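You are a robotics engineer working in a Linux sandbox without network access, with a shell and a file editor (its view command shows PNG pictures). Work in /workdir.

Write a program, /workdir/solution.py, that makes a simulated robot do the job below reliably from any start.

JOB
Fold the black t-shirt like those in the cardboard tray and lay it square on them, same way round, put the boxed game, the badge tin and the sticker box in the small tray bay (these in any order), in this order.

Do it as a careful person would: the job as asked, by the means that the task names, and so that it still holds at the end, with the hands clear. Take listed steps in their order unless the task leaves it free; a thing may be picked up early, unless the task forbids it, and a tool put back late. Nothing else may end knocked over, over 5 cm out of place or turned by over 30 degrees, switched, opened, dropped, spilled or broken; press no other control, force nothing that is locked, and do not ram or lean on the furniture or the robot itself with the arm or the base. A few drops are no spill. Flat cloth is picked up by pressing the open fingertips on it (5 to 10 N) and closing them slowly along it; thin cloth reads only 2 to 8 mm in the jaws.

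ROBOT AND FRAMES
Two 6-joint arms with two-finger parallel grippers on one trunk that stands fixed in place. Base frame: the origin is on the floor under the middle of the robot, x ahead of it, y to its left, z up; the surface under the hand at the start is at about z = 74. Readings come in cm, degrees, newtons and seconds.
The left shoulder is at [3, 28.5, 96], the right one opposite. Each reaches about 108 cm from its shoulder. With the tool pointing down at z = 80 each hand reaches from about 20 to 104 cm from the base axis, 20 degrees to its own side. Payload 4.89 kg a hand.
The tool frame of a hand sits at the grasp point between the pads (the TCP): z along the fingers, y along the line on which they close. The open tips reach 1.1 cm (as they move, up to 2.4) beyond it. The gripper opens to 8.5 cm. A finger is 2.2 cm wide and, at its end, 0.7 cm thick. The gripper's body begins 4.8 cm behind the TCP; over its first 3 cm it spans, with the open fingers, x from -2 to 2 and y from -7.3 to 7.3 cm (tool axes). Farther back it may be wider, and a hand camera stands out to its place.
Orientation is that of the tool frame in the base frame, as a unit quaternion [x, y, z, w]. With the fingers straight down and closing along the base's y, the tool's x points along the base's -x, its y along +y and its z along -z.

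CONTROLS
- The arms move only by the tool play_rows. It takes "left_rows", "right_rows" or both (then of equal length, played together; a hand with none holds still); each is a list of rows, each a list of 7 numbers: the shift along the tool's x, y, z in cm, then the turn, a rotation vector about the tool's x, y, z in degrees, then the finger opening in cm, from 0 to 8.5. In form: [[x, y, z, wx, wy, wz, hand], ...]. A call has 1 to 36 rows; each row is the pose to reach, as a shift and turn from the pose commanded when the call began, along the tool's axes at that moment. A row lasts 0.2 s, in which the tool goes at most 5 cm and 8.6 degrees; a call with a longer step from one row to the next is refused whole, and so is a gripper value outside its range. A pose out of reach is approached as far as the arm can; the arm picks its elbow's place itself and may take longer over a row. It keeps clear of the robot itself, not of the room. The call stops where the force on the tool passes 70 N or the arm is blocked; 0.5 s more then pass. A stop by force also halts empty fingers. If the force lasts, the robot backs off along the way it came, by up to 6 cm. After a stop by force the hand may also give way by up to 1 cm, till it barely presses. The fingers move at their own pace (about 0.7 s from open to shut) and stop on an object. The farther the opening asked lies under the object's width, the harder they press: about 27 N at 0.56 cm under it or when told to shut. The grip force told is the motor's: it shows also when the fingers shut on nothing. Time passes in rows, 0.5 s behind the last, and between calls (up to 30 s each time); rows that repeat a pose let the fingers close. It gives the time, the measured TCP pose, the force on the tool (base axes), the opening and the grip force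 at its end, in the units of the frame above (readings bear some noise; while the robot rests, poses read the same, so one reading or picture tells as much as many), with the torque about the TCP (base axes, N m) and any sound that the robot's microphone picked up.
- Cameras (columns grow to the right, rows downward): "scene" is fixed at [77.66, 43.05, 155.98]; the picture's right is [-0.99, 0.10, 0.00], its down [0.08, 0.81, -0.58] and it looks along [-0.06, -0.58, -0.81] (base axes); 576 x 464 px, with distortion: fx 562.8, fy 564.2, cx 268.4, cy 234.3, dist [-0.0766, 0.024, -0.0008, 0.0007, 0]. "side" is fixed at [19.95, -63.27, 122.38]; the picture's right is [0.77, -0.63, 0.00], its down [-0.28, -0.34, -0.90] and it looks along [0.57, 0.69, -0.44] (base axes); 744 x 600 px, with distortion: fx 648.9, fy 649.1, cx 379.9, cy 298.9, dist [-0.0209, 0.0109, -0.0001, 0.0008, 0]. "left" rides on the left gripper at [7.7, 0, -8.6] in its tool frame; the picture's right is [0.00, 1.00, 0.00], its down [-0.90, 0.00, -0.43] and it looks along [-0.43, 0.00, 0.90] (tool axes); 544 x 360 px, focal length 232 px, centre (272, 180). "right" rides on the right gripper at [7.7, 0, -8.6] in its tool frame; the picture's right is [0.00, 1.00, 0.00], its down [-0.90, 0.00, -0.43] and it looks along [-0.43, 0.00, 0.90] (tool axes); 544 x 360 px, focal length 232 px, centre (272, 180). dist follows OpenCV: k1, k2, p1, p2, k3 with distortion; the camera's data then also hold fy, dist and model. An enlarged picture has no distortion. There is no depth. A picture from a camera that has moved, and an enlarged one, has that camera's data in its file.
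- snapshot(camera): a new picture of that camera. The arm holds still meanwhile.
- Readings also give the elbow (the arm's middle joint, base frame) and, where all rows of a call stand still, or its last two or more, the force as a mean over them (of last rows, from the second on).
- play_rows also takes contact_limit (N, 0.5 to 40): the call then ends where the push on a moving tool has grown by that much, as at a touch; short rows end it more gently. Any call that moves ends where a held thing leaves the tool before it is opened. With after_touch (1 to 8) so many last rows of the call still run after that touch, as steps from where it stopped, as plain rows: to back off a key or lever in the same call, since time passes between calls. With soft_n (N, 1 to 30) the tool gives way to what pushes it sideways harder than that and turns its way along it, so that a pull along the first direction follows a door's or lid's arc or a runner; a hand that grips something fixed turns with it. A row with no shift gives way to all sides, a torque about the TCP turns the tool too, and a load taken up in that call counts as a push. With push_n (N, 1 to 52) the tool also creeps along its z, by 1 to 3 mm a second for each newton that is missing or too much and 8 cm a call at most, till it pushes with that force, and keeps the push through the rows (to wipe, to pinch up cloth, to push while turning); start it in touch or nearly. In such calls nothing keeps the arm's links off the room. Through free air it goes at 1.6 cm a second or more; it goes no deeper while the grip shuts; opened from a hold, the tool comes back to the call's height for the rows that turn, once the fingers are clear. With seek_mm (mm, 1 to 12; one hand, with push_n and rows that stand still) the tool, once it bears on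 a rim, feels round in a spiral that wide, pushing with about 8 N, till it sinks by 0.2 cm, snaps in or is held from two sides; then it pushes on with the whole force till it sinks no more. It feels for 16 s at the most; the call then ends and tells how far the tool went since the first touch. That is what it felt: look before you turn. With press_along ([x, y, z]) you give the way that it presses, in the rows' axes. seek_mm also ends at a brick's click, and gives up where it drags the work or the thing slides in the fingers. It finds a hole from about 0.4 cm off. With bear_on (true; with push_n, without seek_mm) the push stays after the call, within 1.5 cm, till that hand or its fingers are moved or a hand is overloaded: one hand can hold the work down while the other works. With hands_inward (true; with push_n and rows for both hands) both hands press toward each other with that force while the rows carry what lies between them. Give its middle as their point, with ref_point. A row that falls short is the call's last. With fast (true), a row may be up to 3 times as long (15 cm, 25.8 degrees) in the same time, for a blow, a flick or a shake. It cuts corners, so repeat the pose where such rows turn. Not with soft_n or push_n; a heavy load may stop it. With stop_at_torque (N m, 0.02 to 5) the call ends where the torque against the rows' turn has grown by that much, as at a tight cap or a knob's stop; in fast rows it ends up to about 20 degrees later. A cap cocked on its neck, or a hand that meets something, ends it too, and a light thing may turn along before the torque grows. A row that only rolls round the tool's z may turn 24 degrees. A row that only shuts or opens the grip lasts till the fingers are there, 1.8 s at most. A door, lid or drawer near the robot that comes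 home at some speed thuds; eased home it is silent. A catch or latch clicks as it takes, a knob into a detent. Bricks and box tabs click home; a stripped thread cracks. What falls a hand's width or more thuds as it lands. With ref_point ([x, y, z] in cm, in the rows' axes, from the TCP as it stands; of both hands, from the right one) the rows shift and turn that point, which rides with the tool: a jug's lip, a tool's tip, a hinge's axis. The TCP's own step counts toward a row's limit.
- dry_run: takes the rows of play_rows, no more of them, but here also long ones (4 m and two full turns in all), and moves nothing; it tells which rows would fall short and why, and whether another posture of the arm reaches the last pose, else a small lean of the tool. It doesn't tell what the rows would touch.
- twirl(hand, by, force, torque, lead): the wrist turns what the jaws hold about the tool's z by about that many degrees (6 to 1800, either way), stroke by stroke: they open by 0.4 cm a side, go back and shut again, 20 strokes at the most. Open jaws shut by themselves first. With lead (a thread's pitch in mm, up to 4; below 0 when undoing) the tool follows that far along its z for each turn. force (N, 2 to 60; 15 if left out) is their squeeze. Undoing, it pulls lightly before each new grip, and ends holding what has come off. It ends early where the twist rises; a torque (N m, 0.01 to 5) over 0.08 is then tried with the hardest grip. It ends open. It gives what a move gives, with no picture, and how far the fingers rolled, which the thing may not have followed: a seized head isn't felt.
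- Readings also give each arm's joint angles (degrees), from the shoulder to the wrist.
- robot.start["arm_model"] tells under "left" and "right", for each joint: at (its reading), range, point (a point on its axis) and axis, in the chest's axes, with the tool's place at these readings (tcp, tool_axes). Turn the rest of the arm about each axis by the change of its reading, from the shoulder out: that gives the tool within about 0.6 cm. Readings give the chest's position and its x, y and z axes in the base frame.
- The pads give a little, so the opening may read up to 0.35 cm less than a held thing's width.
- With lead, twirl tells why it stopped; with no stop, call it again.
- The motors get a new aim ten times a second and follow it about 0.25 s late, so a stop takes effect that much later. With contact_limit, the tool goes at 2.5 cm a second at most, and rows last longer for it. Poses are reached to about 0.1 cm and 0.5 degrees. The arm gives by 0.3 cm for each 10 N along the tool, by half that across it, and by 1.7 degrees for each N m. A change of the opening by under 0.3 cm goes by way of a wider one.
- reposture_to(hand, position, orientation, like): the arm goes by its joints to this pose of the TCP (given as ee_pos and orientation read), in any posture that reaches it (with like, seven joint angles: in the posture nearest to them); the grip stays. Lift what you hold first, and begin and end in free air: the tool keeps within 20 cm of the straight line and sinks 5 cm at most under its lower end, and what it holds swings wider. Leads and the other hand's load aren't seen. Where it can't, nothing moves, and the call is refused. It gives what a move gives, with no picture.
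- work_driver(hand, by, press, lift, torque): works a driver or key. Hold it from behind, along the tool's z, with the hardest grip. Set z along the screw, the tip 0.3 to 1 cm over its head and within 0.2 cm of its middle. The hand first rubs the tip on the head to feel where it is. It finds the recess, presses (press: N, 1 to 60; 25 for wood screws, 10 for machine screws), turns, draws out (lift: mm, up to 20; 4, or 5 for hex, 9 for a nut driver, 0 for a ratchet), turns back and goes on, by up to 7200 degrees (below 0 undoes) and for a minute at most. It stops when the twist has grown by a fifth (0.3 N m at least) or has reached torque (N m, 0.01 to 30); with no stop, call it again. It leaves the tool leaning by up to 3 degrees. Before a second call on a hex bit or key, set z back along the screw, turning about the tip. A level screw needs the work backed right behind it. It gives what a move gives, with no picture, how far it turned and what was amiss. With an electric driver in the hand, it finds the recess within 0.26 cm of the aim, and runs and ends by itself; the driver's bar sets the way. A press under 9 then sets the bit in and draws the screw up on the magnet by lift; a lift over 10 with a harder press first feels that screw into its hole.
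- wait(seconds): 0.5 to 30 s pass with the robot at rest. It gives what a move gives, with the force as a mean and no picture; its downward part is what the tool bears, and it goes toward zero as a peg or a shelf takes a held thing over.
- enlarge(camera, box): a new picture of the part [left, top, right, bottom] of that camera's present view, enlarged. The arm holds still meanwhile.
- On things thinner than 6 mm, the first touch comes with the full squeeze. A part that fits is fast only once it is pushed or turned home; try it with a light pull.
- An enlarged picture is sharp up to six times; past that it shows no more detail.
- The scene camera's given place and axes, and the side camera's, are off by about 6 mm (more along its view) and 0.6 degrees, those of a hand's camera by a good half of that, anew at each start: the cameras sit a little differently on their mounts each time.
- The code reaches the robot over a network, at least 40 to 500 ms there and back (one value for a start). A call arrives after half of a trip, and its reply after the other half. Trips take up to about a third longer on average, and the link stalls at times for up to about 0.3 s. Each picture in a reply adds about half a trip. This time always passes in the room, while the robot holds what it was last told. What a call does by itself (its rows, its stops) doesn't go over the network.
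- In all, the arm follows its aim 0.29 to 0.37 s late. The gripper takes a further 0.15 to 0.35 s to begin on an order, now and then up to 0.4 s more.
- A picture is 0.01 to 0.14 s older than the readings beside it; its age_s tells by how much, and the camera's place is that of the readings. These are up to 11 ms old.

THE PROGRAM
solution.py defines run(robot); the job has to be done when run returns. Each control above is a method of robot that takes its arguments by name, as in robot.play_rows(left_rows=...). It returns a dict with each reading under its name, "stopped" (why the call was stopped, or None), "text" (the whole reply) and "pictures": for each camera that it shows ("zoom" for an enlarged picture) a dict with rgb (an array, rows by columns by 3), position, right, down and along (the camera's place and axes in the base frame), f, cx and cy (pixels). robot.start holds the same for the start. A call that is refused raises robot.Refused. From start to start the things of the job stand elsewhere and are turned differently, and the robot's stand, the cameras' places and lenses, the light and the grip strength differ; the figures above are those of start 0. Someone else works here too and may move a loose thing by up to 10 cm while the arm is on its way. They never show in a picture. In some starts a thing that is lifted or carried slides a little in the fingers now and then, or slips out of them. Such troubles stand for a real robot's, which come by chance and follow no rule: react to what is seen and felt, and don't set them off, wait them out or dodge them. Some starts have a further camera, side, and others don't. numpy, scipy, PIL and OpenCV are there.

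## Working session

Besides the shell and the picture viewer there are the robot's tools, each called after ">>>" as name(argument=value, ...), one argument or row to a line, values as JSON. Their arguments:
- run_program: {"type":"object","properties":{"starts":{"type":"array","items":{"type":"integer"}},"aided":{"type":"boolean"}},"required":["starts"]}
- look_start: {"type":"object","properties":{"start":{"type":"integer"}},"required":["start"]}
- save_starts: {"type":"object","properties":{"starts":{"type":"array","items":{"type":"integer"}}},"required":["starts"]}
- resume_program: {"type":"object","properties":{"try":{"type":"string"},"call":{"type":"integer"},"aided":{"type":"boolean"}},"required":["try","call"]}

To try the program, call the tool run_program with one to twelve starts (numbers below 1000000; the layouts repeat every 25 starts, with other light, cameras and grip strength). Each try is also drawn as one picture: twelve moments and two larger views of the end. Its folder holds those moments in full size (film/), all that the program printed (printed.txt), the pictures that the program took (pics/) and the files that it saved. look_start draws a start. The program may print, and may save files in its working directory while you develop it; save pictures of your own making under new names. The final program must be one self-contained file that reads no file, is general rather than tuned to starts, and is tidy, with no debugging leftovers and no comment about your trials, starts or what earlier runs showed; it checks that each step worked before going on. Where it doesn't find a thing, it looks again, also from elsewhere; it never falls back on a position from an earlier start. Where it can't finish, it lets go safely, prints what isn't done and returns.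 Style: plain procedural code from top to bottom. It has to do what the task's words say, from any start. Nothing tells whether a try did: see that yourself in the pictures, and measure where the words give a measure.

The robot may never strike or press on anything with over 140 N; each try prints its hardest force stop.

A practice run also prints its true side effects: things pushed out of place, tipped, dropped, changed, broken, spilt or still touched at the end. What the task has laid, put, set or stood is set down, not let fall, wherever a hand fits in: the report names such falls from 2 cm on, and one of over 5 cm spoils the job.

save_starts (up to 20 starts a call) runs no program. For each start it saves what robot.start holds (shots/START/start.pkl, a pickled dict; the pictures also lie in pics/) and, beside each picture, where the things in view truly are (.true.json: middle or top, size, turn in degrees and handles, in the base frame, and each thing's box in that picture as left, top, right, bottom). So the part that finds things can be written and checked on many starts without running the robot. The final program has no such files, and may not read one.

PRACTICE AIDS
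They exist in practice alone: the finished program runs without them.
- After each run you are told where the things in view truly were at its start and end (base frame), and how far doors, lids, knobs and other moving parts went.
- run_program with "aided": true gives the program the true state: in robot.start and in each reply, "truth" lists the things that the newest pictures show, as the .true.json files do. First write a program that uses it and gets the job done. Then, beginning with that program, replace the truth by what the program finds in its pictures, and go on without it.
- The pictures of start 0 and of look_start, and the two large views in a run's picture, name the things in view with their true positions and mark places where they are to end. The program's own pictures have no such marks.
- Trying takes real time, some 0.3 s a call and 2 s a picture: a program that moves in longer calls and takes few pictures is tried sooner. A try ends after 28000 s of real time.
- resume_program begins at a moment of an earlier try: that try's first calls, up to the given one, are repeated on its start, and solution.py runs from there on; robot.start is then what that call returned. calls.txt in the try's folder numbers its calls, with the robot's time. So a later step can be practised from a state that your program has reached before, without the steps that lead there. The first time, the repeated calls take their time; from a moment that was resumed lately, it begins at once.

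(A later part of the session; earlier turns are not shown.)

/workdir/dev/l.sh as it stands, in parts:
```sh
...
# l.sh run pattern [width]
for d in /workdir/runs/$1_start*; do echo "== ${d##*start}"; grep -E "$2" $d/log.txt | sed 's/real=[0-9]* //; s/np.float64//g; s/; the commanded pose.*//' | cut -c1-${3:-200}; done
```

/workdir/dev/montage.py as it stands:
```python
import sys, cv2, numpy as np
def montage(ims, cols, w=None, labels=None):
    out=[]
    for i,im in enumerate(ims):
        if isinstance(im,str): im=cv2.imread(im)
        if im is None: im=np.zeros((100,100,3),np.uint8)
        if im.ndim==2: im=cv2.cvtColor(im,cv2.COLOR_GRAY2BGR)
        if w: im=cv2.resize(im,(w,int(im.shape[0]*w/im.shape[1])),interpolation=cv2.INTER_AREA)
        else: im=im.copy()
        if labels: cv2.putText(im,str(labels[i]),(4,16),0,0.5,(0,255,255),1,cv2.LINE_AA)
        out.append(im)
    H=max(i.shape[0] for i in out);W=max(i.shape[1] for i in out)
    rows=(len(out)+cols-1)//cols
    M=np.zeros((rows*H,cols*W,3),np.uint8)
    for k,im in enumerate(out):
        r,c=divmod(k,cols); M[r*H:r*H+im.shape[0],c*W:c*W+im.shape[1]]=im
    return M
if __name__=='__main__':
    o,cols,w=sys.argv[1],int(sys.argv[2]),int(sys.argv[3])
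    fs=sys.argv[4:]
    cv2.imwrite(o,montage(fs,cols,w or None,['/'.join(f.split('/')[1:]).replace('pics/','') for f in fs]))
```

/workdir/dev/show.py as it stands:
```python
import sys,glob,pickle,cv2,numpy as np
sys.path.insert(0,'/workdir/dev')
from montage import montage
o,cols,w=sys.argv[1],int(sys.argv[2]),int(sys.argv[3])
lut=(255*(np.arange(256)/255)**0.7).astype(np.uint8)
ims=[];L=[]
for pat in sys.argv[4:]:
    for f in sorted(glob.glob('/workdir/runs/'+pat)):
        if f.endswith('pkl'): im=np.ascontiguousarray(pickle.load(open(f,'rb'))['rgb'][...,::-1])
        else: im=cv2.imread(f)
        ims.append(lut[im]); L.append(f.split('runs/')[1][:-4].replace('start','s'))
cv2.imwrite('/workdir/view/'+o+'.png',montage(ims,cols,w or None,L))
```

```bash
cd /workdir && a=(); for s in 411 409 422 423 414 406; do f=$(ls runs/023_start$s/d*_look_with.pkl | sort -V | tail -1); a+=("${f#runs/}"); done; python dev/show.py a 3 600 "${a[@]}"; r=(); for s in 406 408 411 409 422; do for f in $(ls runs/023_start$s/d*_room.png | sort -V | head -3); do r+=("${f#runs/}"); done; done; python dev/show.py b 8 230 "${r[@]}"; grep -A7 't=781.4' runs/023_start411/log.txt | cut -c1-160
```

```text
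[pick_up] t=781.4 real=2890 n=17 r:[68.4, 7.5, 1.4] e0.1 F[0.3, -0.6, 0.2] w7.06 g0.1 
[pick_up] t=785.5 real=2894 n=3 r:[68.4, 7.5, 0.9] e0.0 F[0.1, 0.3, -0.2] w4.81 g23.7 
[pick_up] t=786.5 real=2895 n=2 r:[68.4, 7.5, 2.5] e0.1 F[-0.1, 0.1, -0.6] w4.81 g24.2 
load badge tin 1.9 -1.2
[carry] t=792.4 real=2902 n=18 r:[59.6, 9.2, 4.9] e0.1 F[-0.3, -0.5, 0.2] w4.81 g24.3 
[lower] t=793.6 real=2906 n=15 r:[59.6, 9.2, 4.5] e3.9 F[1.4, -1.1, 0.2] w4.81 g23.3 stopped in row 3 (right hand): the force on the tool changed by as much as 
[carry] t=797.0 real=2911 n=14 r:[68.4, 7.5, 5.4] e0.0 F[0.0, 0.6, -0.4] w4.81 g23.8 
[lower] t=801.2 real=2916 n=17 r:[68.4, 7.5, 0.9] e0.3 F[0.1, -0.3, 0.3] w4.81 g23.6 stopped in row 17 (right hand): the force on the tool changed by as much as
```

View /workdir/view/a.png

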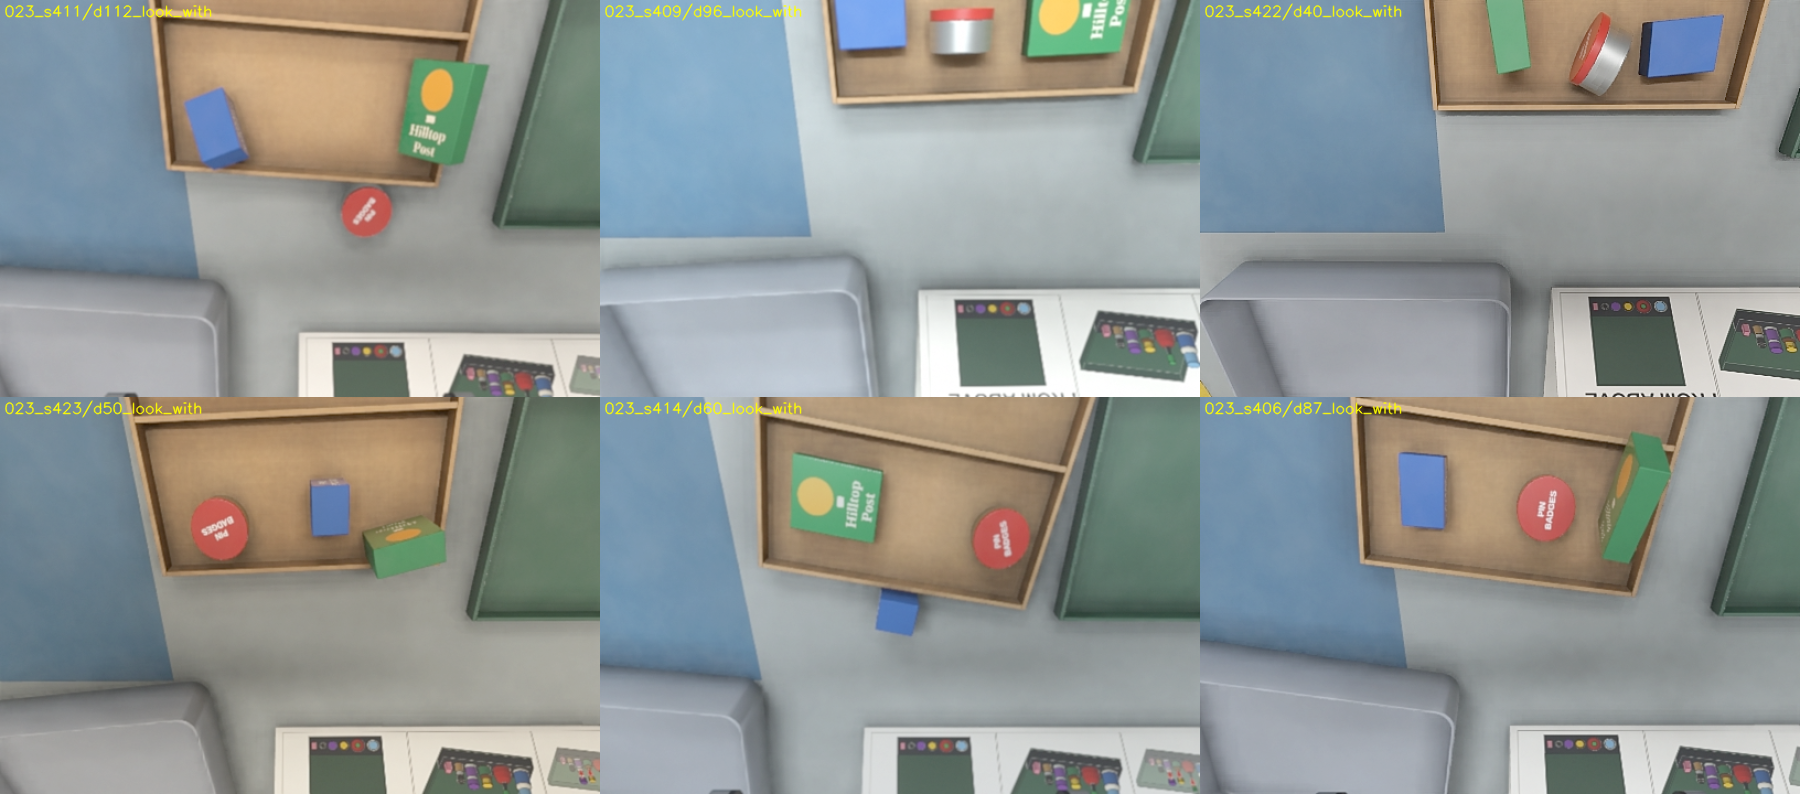

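View /workdir/view/b.png

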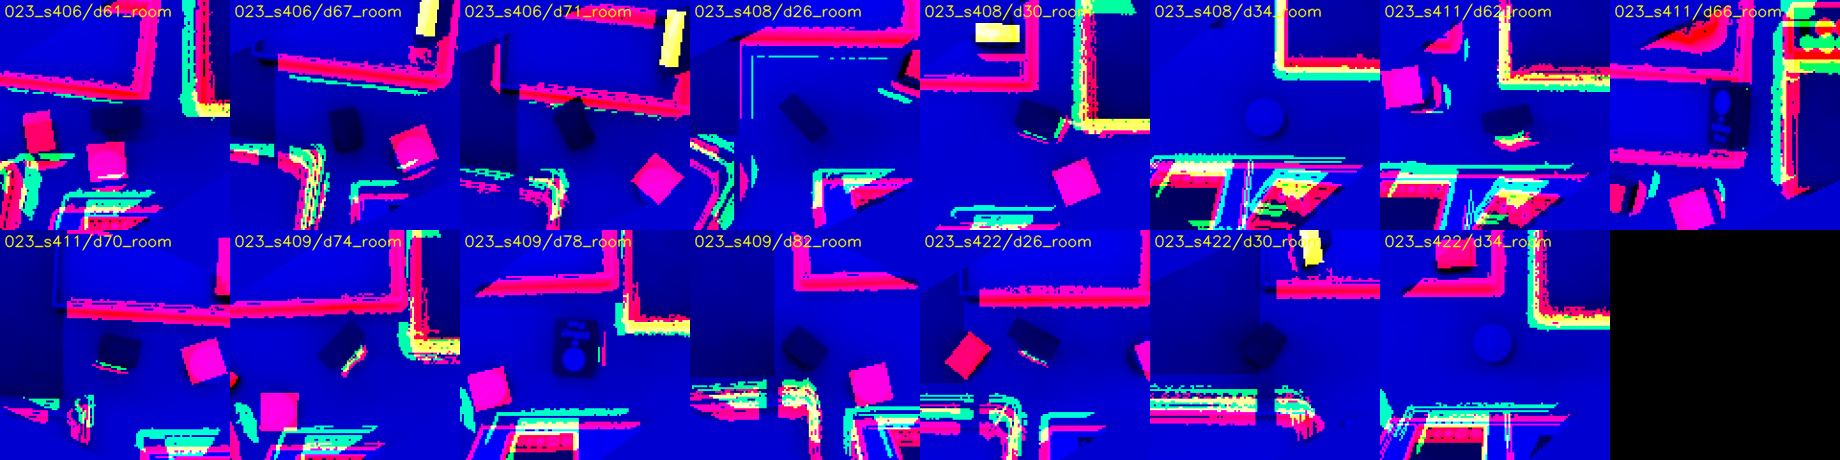

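```bash
cd /workdir && grep -E '^(PIC.*look_with|hem|lay|flat|neck|lettering|spread|\[let_go|\[carry|\[lay_by)' runs/023_start417/log.txt | sed 's/real=[0-9]* //; s/np.float64//g' | cut -c1-190 | head -48; python dev/plan.py 6 310 '023_start417/d0[3-9]_look*' '023_start417/d1?_look*' '023_start417/d2[01]_look*' '023_start410/d0[6-9]_look*' '023_start410/d1[0-2]_look*' '023_start409/d0[6-9]_look*'
```

```text
PIC 2 look_with
PIC 3 look_with
neck [36.59, -35.89, 217.66] 0.43
spread [36.78, -22.28] [47.97, -40.72] [51.1, -22.0] 121.26 0.0 0.0
[carry] t=31.6 n=12 l:[37.2, -21.9, 39.7] e0.3 F[0.8, 0.3, -0.9] w0.23 g33.2 r:[65.4, -22.2, 39.6] e0.5 F[-0.6, 0.6, -0.8] w0.24 g36.8 
[carry] t=41.1 n=17 l:[31.1, -53.0, 1.5] e0.1 F[0.2, -0.1, 0.2] w0.23 g32.6 r:[71.0, -52.9, 1.6] e0.1 F[0.3, 0.0, 0.0] w0.24 g37.1 
[let_go] t=43.6 n=6 l:[31.1, -49.1, 9.0] e0.1 F[0.5, 0.4, -0.6] w2.5 g0.1 r:[68.5, -52.1, 9.0] e0.1 F[0.6, -0.2, 0.0] w2.54 g0.1 
PIC 6 look_with
hem [50.37, -22.31, -87.32] 15.31 0.45 951.62
lay [36.7, -23.45] [63.57, -22.19] 26.9 [22.25, -39.0, 3.0] -89.68
[carry] t=65.3 n=23 l:[21.6, -25.4, 47.6] e0.4 F[-0.2, -0.3, -0.3] w0.26 g32.1 r:[23.1, -52.9, 47.6] e0.5 F[0.0, -0.7, -0.4] w0.2 g24.5 
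[carry] t=70.2 n=20 l:[64.3, -23.2, 1.0] e0.2 F[-0.2, 0.1, -0.6] w0.26 g32.3 r:[65.8, -50.0, 1.2] e0.5 F[-0.7, 0.7, 0.0] w0.2 g24.5 
[let_go] t=72.9 n=5 l:[65.4, -23.2, 8.7] e0.1 F[-0.2, -0.8, 0.8] w3.03 g0.0 r:[66.7, -50.1, 8.9] e0.1 F[-1.3, 0.4, 0.3] w2.99 g0.0 
PIC 9 look_with
neck [28.65, -44.12, 192.01] 0.09
spread [34.04, -22.72] [40.96, -57.78] [51.1, -22.0] 101.16 0.0 0.0
[carry] t=102.3 n=15 l:[37.2, -22.1, 39.8] e0.3 F[-0.3, 0.3, -0.1] w0.3 g17.4 r:[65.0, -22.2, 39.6] e0.5 F[0.3, -0.7, -0.3] w0.46 g22.7 
[carry] t=110.3 n=17 l:[33.5, -52.8, 1.6] e0.4 F[-0.5, 0.3, 0.5] w0.25 g16.6 r:[68.7, -53.0, 1.4] e0.4 F[0.6, 0.9, 0.0] w0.46 g22.2 
[let_go] t=113.3 n=6 l:[33.6, -49.0, 8.9] e0.2 F[0.4, 0.5, 0.5] w2.45 g0.1 r:[66.5, -52.1, 8.9] e0.2 F[0.1, 0.7, -0.6] w2.55 g0.1 
PIC 12 look_with
hem [51.93, -21.45, 269.97] 15.69 0.37 1117.44
lay [38.33, -21.75] [64.93, -22.46] 26.61 [22.25, -39.0, 3.0] -85.47
[carry] t=142.3 n=23 l:[21.2, -25.4, 47.8] e0.4 F[0.5, -1.1, -0.7] w0.23 g36.7 r:[23.1, -52.7, 48.0] e0.2 F[-0.1, 0.7, 0.4] w0.19 g36.6 
[carry] t=147.2 n=20 l:[64.8, -23.0, 1.4] e0.7 F[0.0, 0.1, 1.2] w0.23 g36.8 r:[65.6, -50.2, 0.7] e0.3 F[-0.2, -0.1, -0.5] w0.19 g36.8 
[let_go] t=150.0 n=5 l:[65.8, -22.9, 8.4] e0.6 F[-0.1, 0.1, 0.3] w3.0 g0.1 r:[66.4, -50.2, 8.5] e0.3 F[-0.8, 0.4, 0.0] w2.98 g0.1 
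PIC 15 look_with
neck [26.46, -42.19, 185.94] 0.07
spread [32.95, -22.49] [37.8, -58.01] [51.1, -22.0] 97.77 0.0 0.0
[carry] t=182.6 n=15 l:[37.2, -22.3, 39.6] e0.5 F[-0.4, 0.2, -1.0] w0.25 g36.9 r:[65.2, -22.4, 39.9] e0.4 F[0.7, -0.9, 0.2] w0.45 g5.5 
[carry] t=190.5 n=17 l:[33.9, -53.2, 1.6] e0.3 F[0.9, 0.3, 0.3] w0.25 g36.6 r:[68.3, -53.2, 1.5] e0.3 F[0.5, 0.3, -0.1] w0.45 g4.5 
[let_go] t=194.1 n=6 l:[33.8, -49.4, 9.2] e0.2 F[-0.1, 0.3, 0.3] w2.52 g0.0 r:[66.0, -52.3, 9.2] e0.2 F[-0.6, 0.4, 0.8] w2.51 g0.0 
PIC 18 look_with
hem [51.71, -21.25, 266.15] 15.09 0.45 1171.75
lay [38.93, -20.49] [64.22, -22.99] 25.41 [23.25, -39.0, 3.0] -81.35
[carry] t=220.6 n=22 l:[22.8, -26.0, 47.7] e0.4 F[-0.7, 0.1, -0.2] w0.25 g25.6 r:[24.1, -51.7, 47.9] e0.3 F[0.3, -0.1, 0.4] w0.22 g14.2 
[carry] t=225.6 n=20 l:[65.1, -23.9, 0.7] e0.3 F[-0.6, -0.2, 0.7] w0.25 g25.9 r:[66.5, -50.0, 0.8] e0.3 F[-0.2, 0.8, 0.3] w0.22 g14.4 
[let_go] t=228.2 n=5 l:[66.4, -23.9, 8.4] e0.2 F[0.1, -0.9, -0.1] w3.04 g0.0 r:[67.5, -49.7, 8.3] e0.3 F[-0.6, 0.0, -0.9] w3.02 g0.0 
PIC 21 look_with
hem [66.23, -37.99, 184.62] 15.36 0.41 1319.25
flat [22.97, -41.43, 4.55] 43.4 0.22 14.3 1319.25 -1.28
[carry] t=247.1 n=10 r:[33.4, -41.7, 1.2] e0.1 F[0.6, -0.1, 2.1] w0.29 g36.8 
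[let_go] t=249.6 n=6 r:[34.3, -40.1, 8.8] e0.2 F[-0.7, -0.6, 0.1] w2.49 g0.1 
PIC 23 look_with
[carry] t=265.4 n=6 r:[64.2, -42.9, 1.1] e0.2 F[0.3, 0.6, -0.1] w0.27 g36.9 
[let_go] t=267.7 n=5 r:[64.1, -41.7, 8.5] e0.2 F[0.1, -1.1, -0.1] w2.53 g0.1 
PIC 25 look_with
[carry] t=284.5 n=10 r:[33.3, -39.7, 1.2] e0.2 F[1.7, 1.7, 1.9] w0.48 g36.8 
[let_go] t=287.5 n=6 r:[34.4, -41.0, 8.7] e0.2 F[0.1, -0.1, 0.1] w2.46 g0.1 
```

View /workdir/view/out.png

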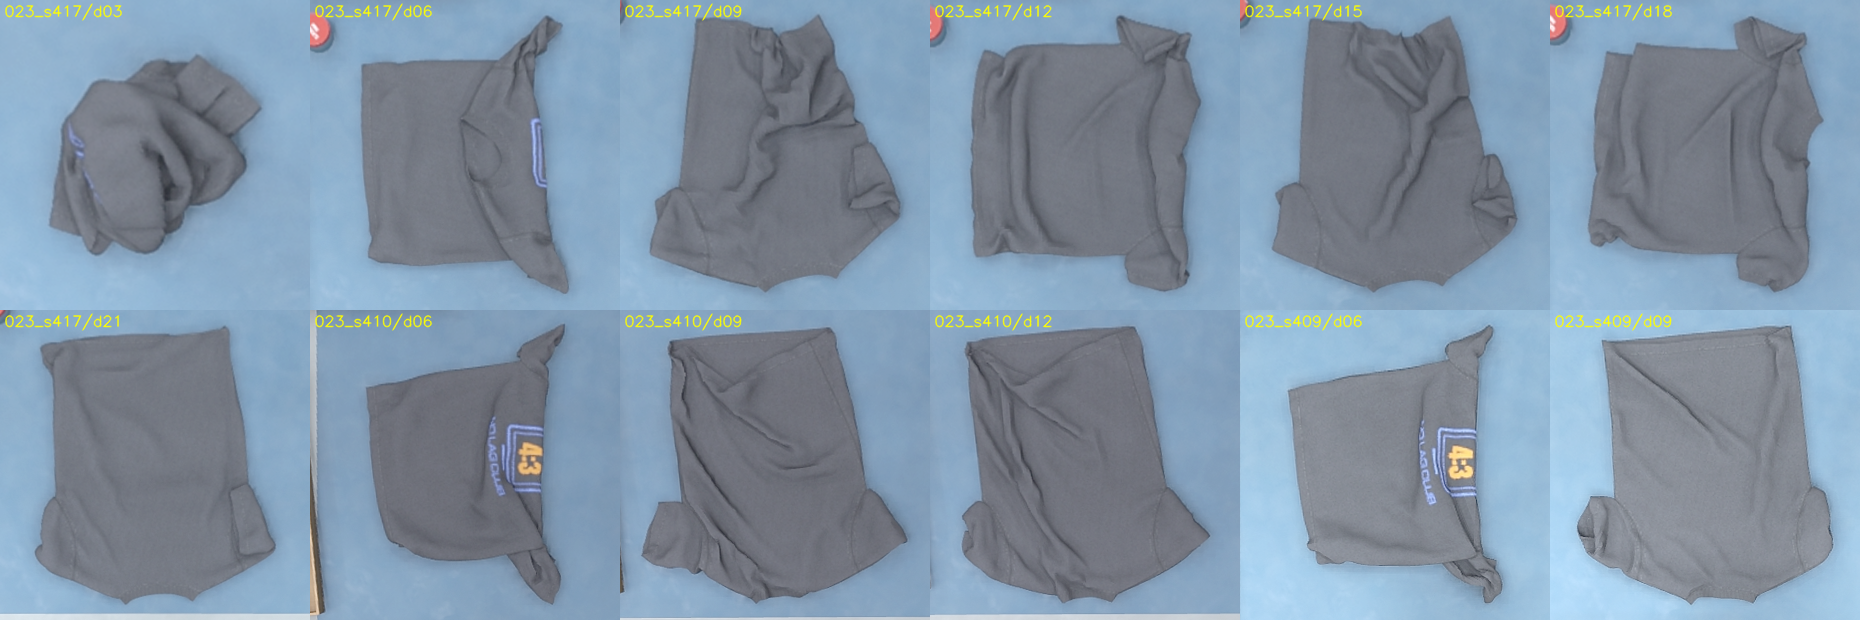

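```bash
cd /workdir && cat dev/mock.py | head -90; cat dev/t2.py | head -70; sed -n 1,40p dev/t7.py
```

```text
import pickle, numpy as np
from scipy.spatial.transform import Rotation as Rot
import kin
class Refused(Exception): pass
class Mock:
    Refused=Refused
    def __init__(s, start=0):
        s.start=pickle.load(open(f'/workdir/shots/{start}/start.pkl','rb')); s.r=dict(s.start); s.span=44; s.verbose=True
    def play_rows(s, left_rows=None, right_rows=None, fast=False, contact_limit=None, **k):
        rows={'left':left_rows,'right':right_rows}; n=len(left_rows or right_rows); assert n<=36
        P0={h:(np.array(s.r[h+'_ee_pos']),Rot.from_quat(s.r[h+'_orientation'])) for h in rows}; P=dict(P0)
        worst=(99,); st={h:[] for h in rows}; r=dict(s.r); r['stopped']=None
        for i in range(n):
            for h in rows:
                if rows[h]:
                    w=rows[h][i]; q=(P0[h][0]+P0[h][1].apply(w[:3]),P0[h][1]*Rot.from_rotvec(w[3:6],degrees=True))
                    d=np.linalg.norm(q[0]-P[h][0]); a=np.degrees((P[h][1].inv()*q[1]).magnitude())
                    assert d<=5*(3 if fast else 1) and a<=8.6*(3 if fast else 1),(d,a)
                    P[h]=q; r[h+'_width']=max(w[6],0.35)
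                st[h].append(kin.arm_at(h,*P[h]))
            c=kin.clear(P['left'],P['right'])
            if c[0]<worst[0]: worst=c+(i,)
            if contact_limit and left_rows and right_rows and np.linalg.norm(P['left'][0]-P['right'][0])>s.span: r['stopped']='force'; break
        for h in rows: r[h+'_ee_pos']=P[h][0].tolist(); r[h+'_orientation']=P[h][1].as_quat().tolist(); r[h+'_finger_force']=20
        r['t']=round(r['t']+0.2*n+0.8,1); s.r=r
        import sys
        f=sys._getframe(2); nm=f.f_code.co_name+'<'+f.f_back.f_code.co_name
        if s.verbose: print(f"{nm:26s} t={r['t']:5.1f} n={n:2d}",worst,*[f"{h[0]}: st {min(x[0] for x in st[h]):.0f}..{max(x[0] for x in st[h]):.1f} roll {max(abs(x[1]) for x in st[h]):.0f}" for h in rows])
        s.hist=getattr(s,'hist',[])+[(nm,worst,{h:(min(x[0] for x in st[h]),max(x[0] for x in st[h]),max(abs(x[1]) for x in st[h])) for h in rows})]
        return r
    def enlarge(s,**k): return {'pictures':{'zoom':None}}
    def snapshot(s,camera): return {'pictures':s.start['pictures']}
    def dry_run(s,**rows):
        r,h,v=s.r,getattr(s,'hist',[]),s.verbose; s.verbose=False; s.play_rows(fast=True,**rows); nm,w,d=s.hist[-1]; s.r,s.hist,s.verbose=r,h,v
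        return {'text':'fall short' if w[0]<2.5 or any(x[0]<15.5 or x[1]>81.3 for x in d.values()) else 'ok'}
# kinematic dry run of the cloth steps with synthetic masks
import sys,os,pickle; sys.path.insert(0,'/workdir/dev'); os.chdir('/workdir')
from mock import Mock
exec(open('/workdir/solution.py').read())
os.makedirs('/tmp/m',exist_ok=True); os.chdir('/tmp/m'); open('log.txt','w')
dbg_snap=lambda *a,**k:None; has_moved=lambda *a:False; view=wide_view=lambda *a:None
def report(r,*a):
    print(*a,r.r['t'])
    for nm,w,d in r.hist:
        if w[0]<3.5 or any(v[0]<17 or v[1]>80.5 or v[2]>168 for v in d.values()): print('   ',nm,w,{h[0]:np.round(v).astype(int).tolist() for h,v in d.items()})
def fresh():
    r=Mock(0); r.verbose=False; set_up(r); state['mat']=np.array([off+(26,-68),off+(82,-11.4)]); state['tray']=stack+(6,0,0); state['room']=state['gap']=room; look_at_shirt(r); return r
for off,col,st in [((-5,5),(21,-34,0),(37,6,0)),((-5,5),(21.5,-41,9),(38,9,0)),((-5,-5),(23,-44,6),(38,-6,0)),((0,-5),(27,-49,3),(44,-2,-10)),((5,15),(33,-25,0),(53,20,4)),((0,10),(27,-29,3),(45,6,12))]:
  off=np.array(off); stack=np.array(st,float); place_for_shirt=lambda:np.array(col,float); room=np.full(MAP_SHAPE,20.)
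  axis=np.array(col,float); P=lambda a:np.append(placed((a,0),axis),axis[2]); W=float(os.environ.get('W',17)); strip=rectangle(P(22),43,W); shirt_in=lambda *a:rectangle(P(11.5),22,max(W,15))
  if 'rec' in sys.argv:
    y=max(-27,-20.7+off[1])-31; x=53+0.4*off[0]
    for pair in [[(x+9,y+27),(x-20,y)],[(x-10,y+26),(x+20,y)],[(x-21,y+25),(x+21,y+25)],placed([(12,21),(12,-21)],axis)]:
        r=fresh(); g=grips_on(r,[np.array(pair,float)])
        if g: spread_out(r,None,g)
        report(r,off,np.round(pair).tolist(),g and [round(lean_of(v[1])) for v in g.values()])
    r=fresh(); lay_by_hem(r,None,dict(zip(HANDS,placed([(43,13),(43,-13)],axis))),0); report(r,'relay')
    r=fresh(); bring_to_middle(r,rectangle(stack,10,10),6.6); report(r,'bring')
    continue
  for up in (0,1):
    r=fresh(); spread_out(r,None,grips_on(r,[np.array([off+(42.3,-20.7),off+(54.7,-42.3)])])); look_at_shirt(r)
    c=[off*(0.4,1)+(37,-23.),off*(0.4,1)+(63.2,-22.)] if not up else [off*(0.4,1)+(65,-21.),off*(0.4,1)+(38.8,-22.)]
    if 'narrow' in sys.argv: c=[c[0]+2*unit(c[1]-c[0])-(0,4*(1-up)),c[1]-2*unit(c[1]-c[0])-(0,4*up)]
    lay_by_hem(r,None,dict(zip(HANDS,c)),up); look_at_shirt(r)
    if not up:
        flat=rectangle(P(22),43,31)|rectangle(P(11),8,42)
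        for sd in (1,-1): fold_over(r,flat,axis,sd,38,(41,5)); fold_over(r,flat,axis,sd,11.5)
        fold_in_half(r,strip,axis); lay_on_stack(r,axis[2],stack)
    report(r,off,col,up)
# replay item planning on dumps of unaided runs
import sys,glob,pickle,numpy as np,collections
for f in ('core','see','act'): exec(open(f'/workdir/dev/{f}.py').read())
out=[]; log=lambda *a: out.append(a); dbg_true=lambda n:''; dbg_save=lambda *a:0
state['base']={'left':np.array([6,42,96.]),'right':np.array([6,-42,96.])}
from multiprocessing import Pool
def one(d):
    things={}; r=d[-3:]; worst=collections.defaultdict(float)
    for l in open(d+'/log.txt').read().split('\n'):
        if l.startswith('PIC'): k,fn=l.split()[1:]
        for n in SIZES:
            if l.startswith(n):
                p=pickle.load(open(f'{d}/d{int(k):02d}_{fn}.pkl','rb')); state.update(mat=p['mat'],tray=p['tray']); out.clear()
                f=find_thing(n,p,*((placed((24,0),p['tray']),40) if fn=='look_with' else (things[n][0][:2],14)))
                worst[n]=max(worst[n],out[0][1][0] if f else 9)
                if f and fn!='pick_up': things[n]=f
                if fn=='look_down_on':
                    pl=plan_transfer(n,things,room_round(n,things,p),[]); r+=f" {n[:3]}:{pl[0][0]}{seen_from(pl[4],p['tray'])[1]:.1f}"
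    return r+str([float(v) for v in worst.values()])
for r in Pool(8).map(one,sorted(sum([glob.glob('/workdir/runs/'+p) for p in sys.argv[1:]],[]))): print(r)
```

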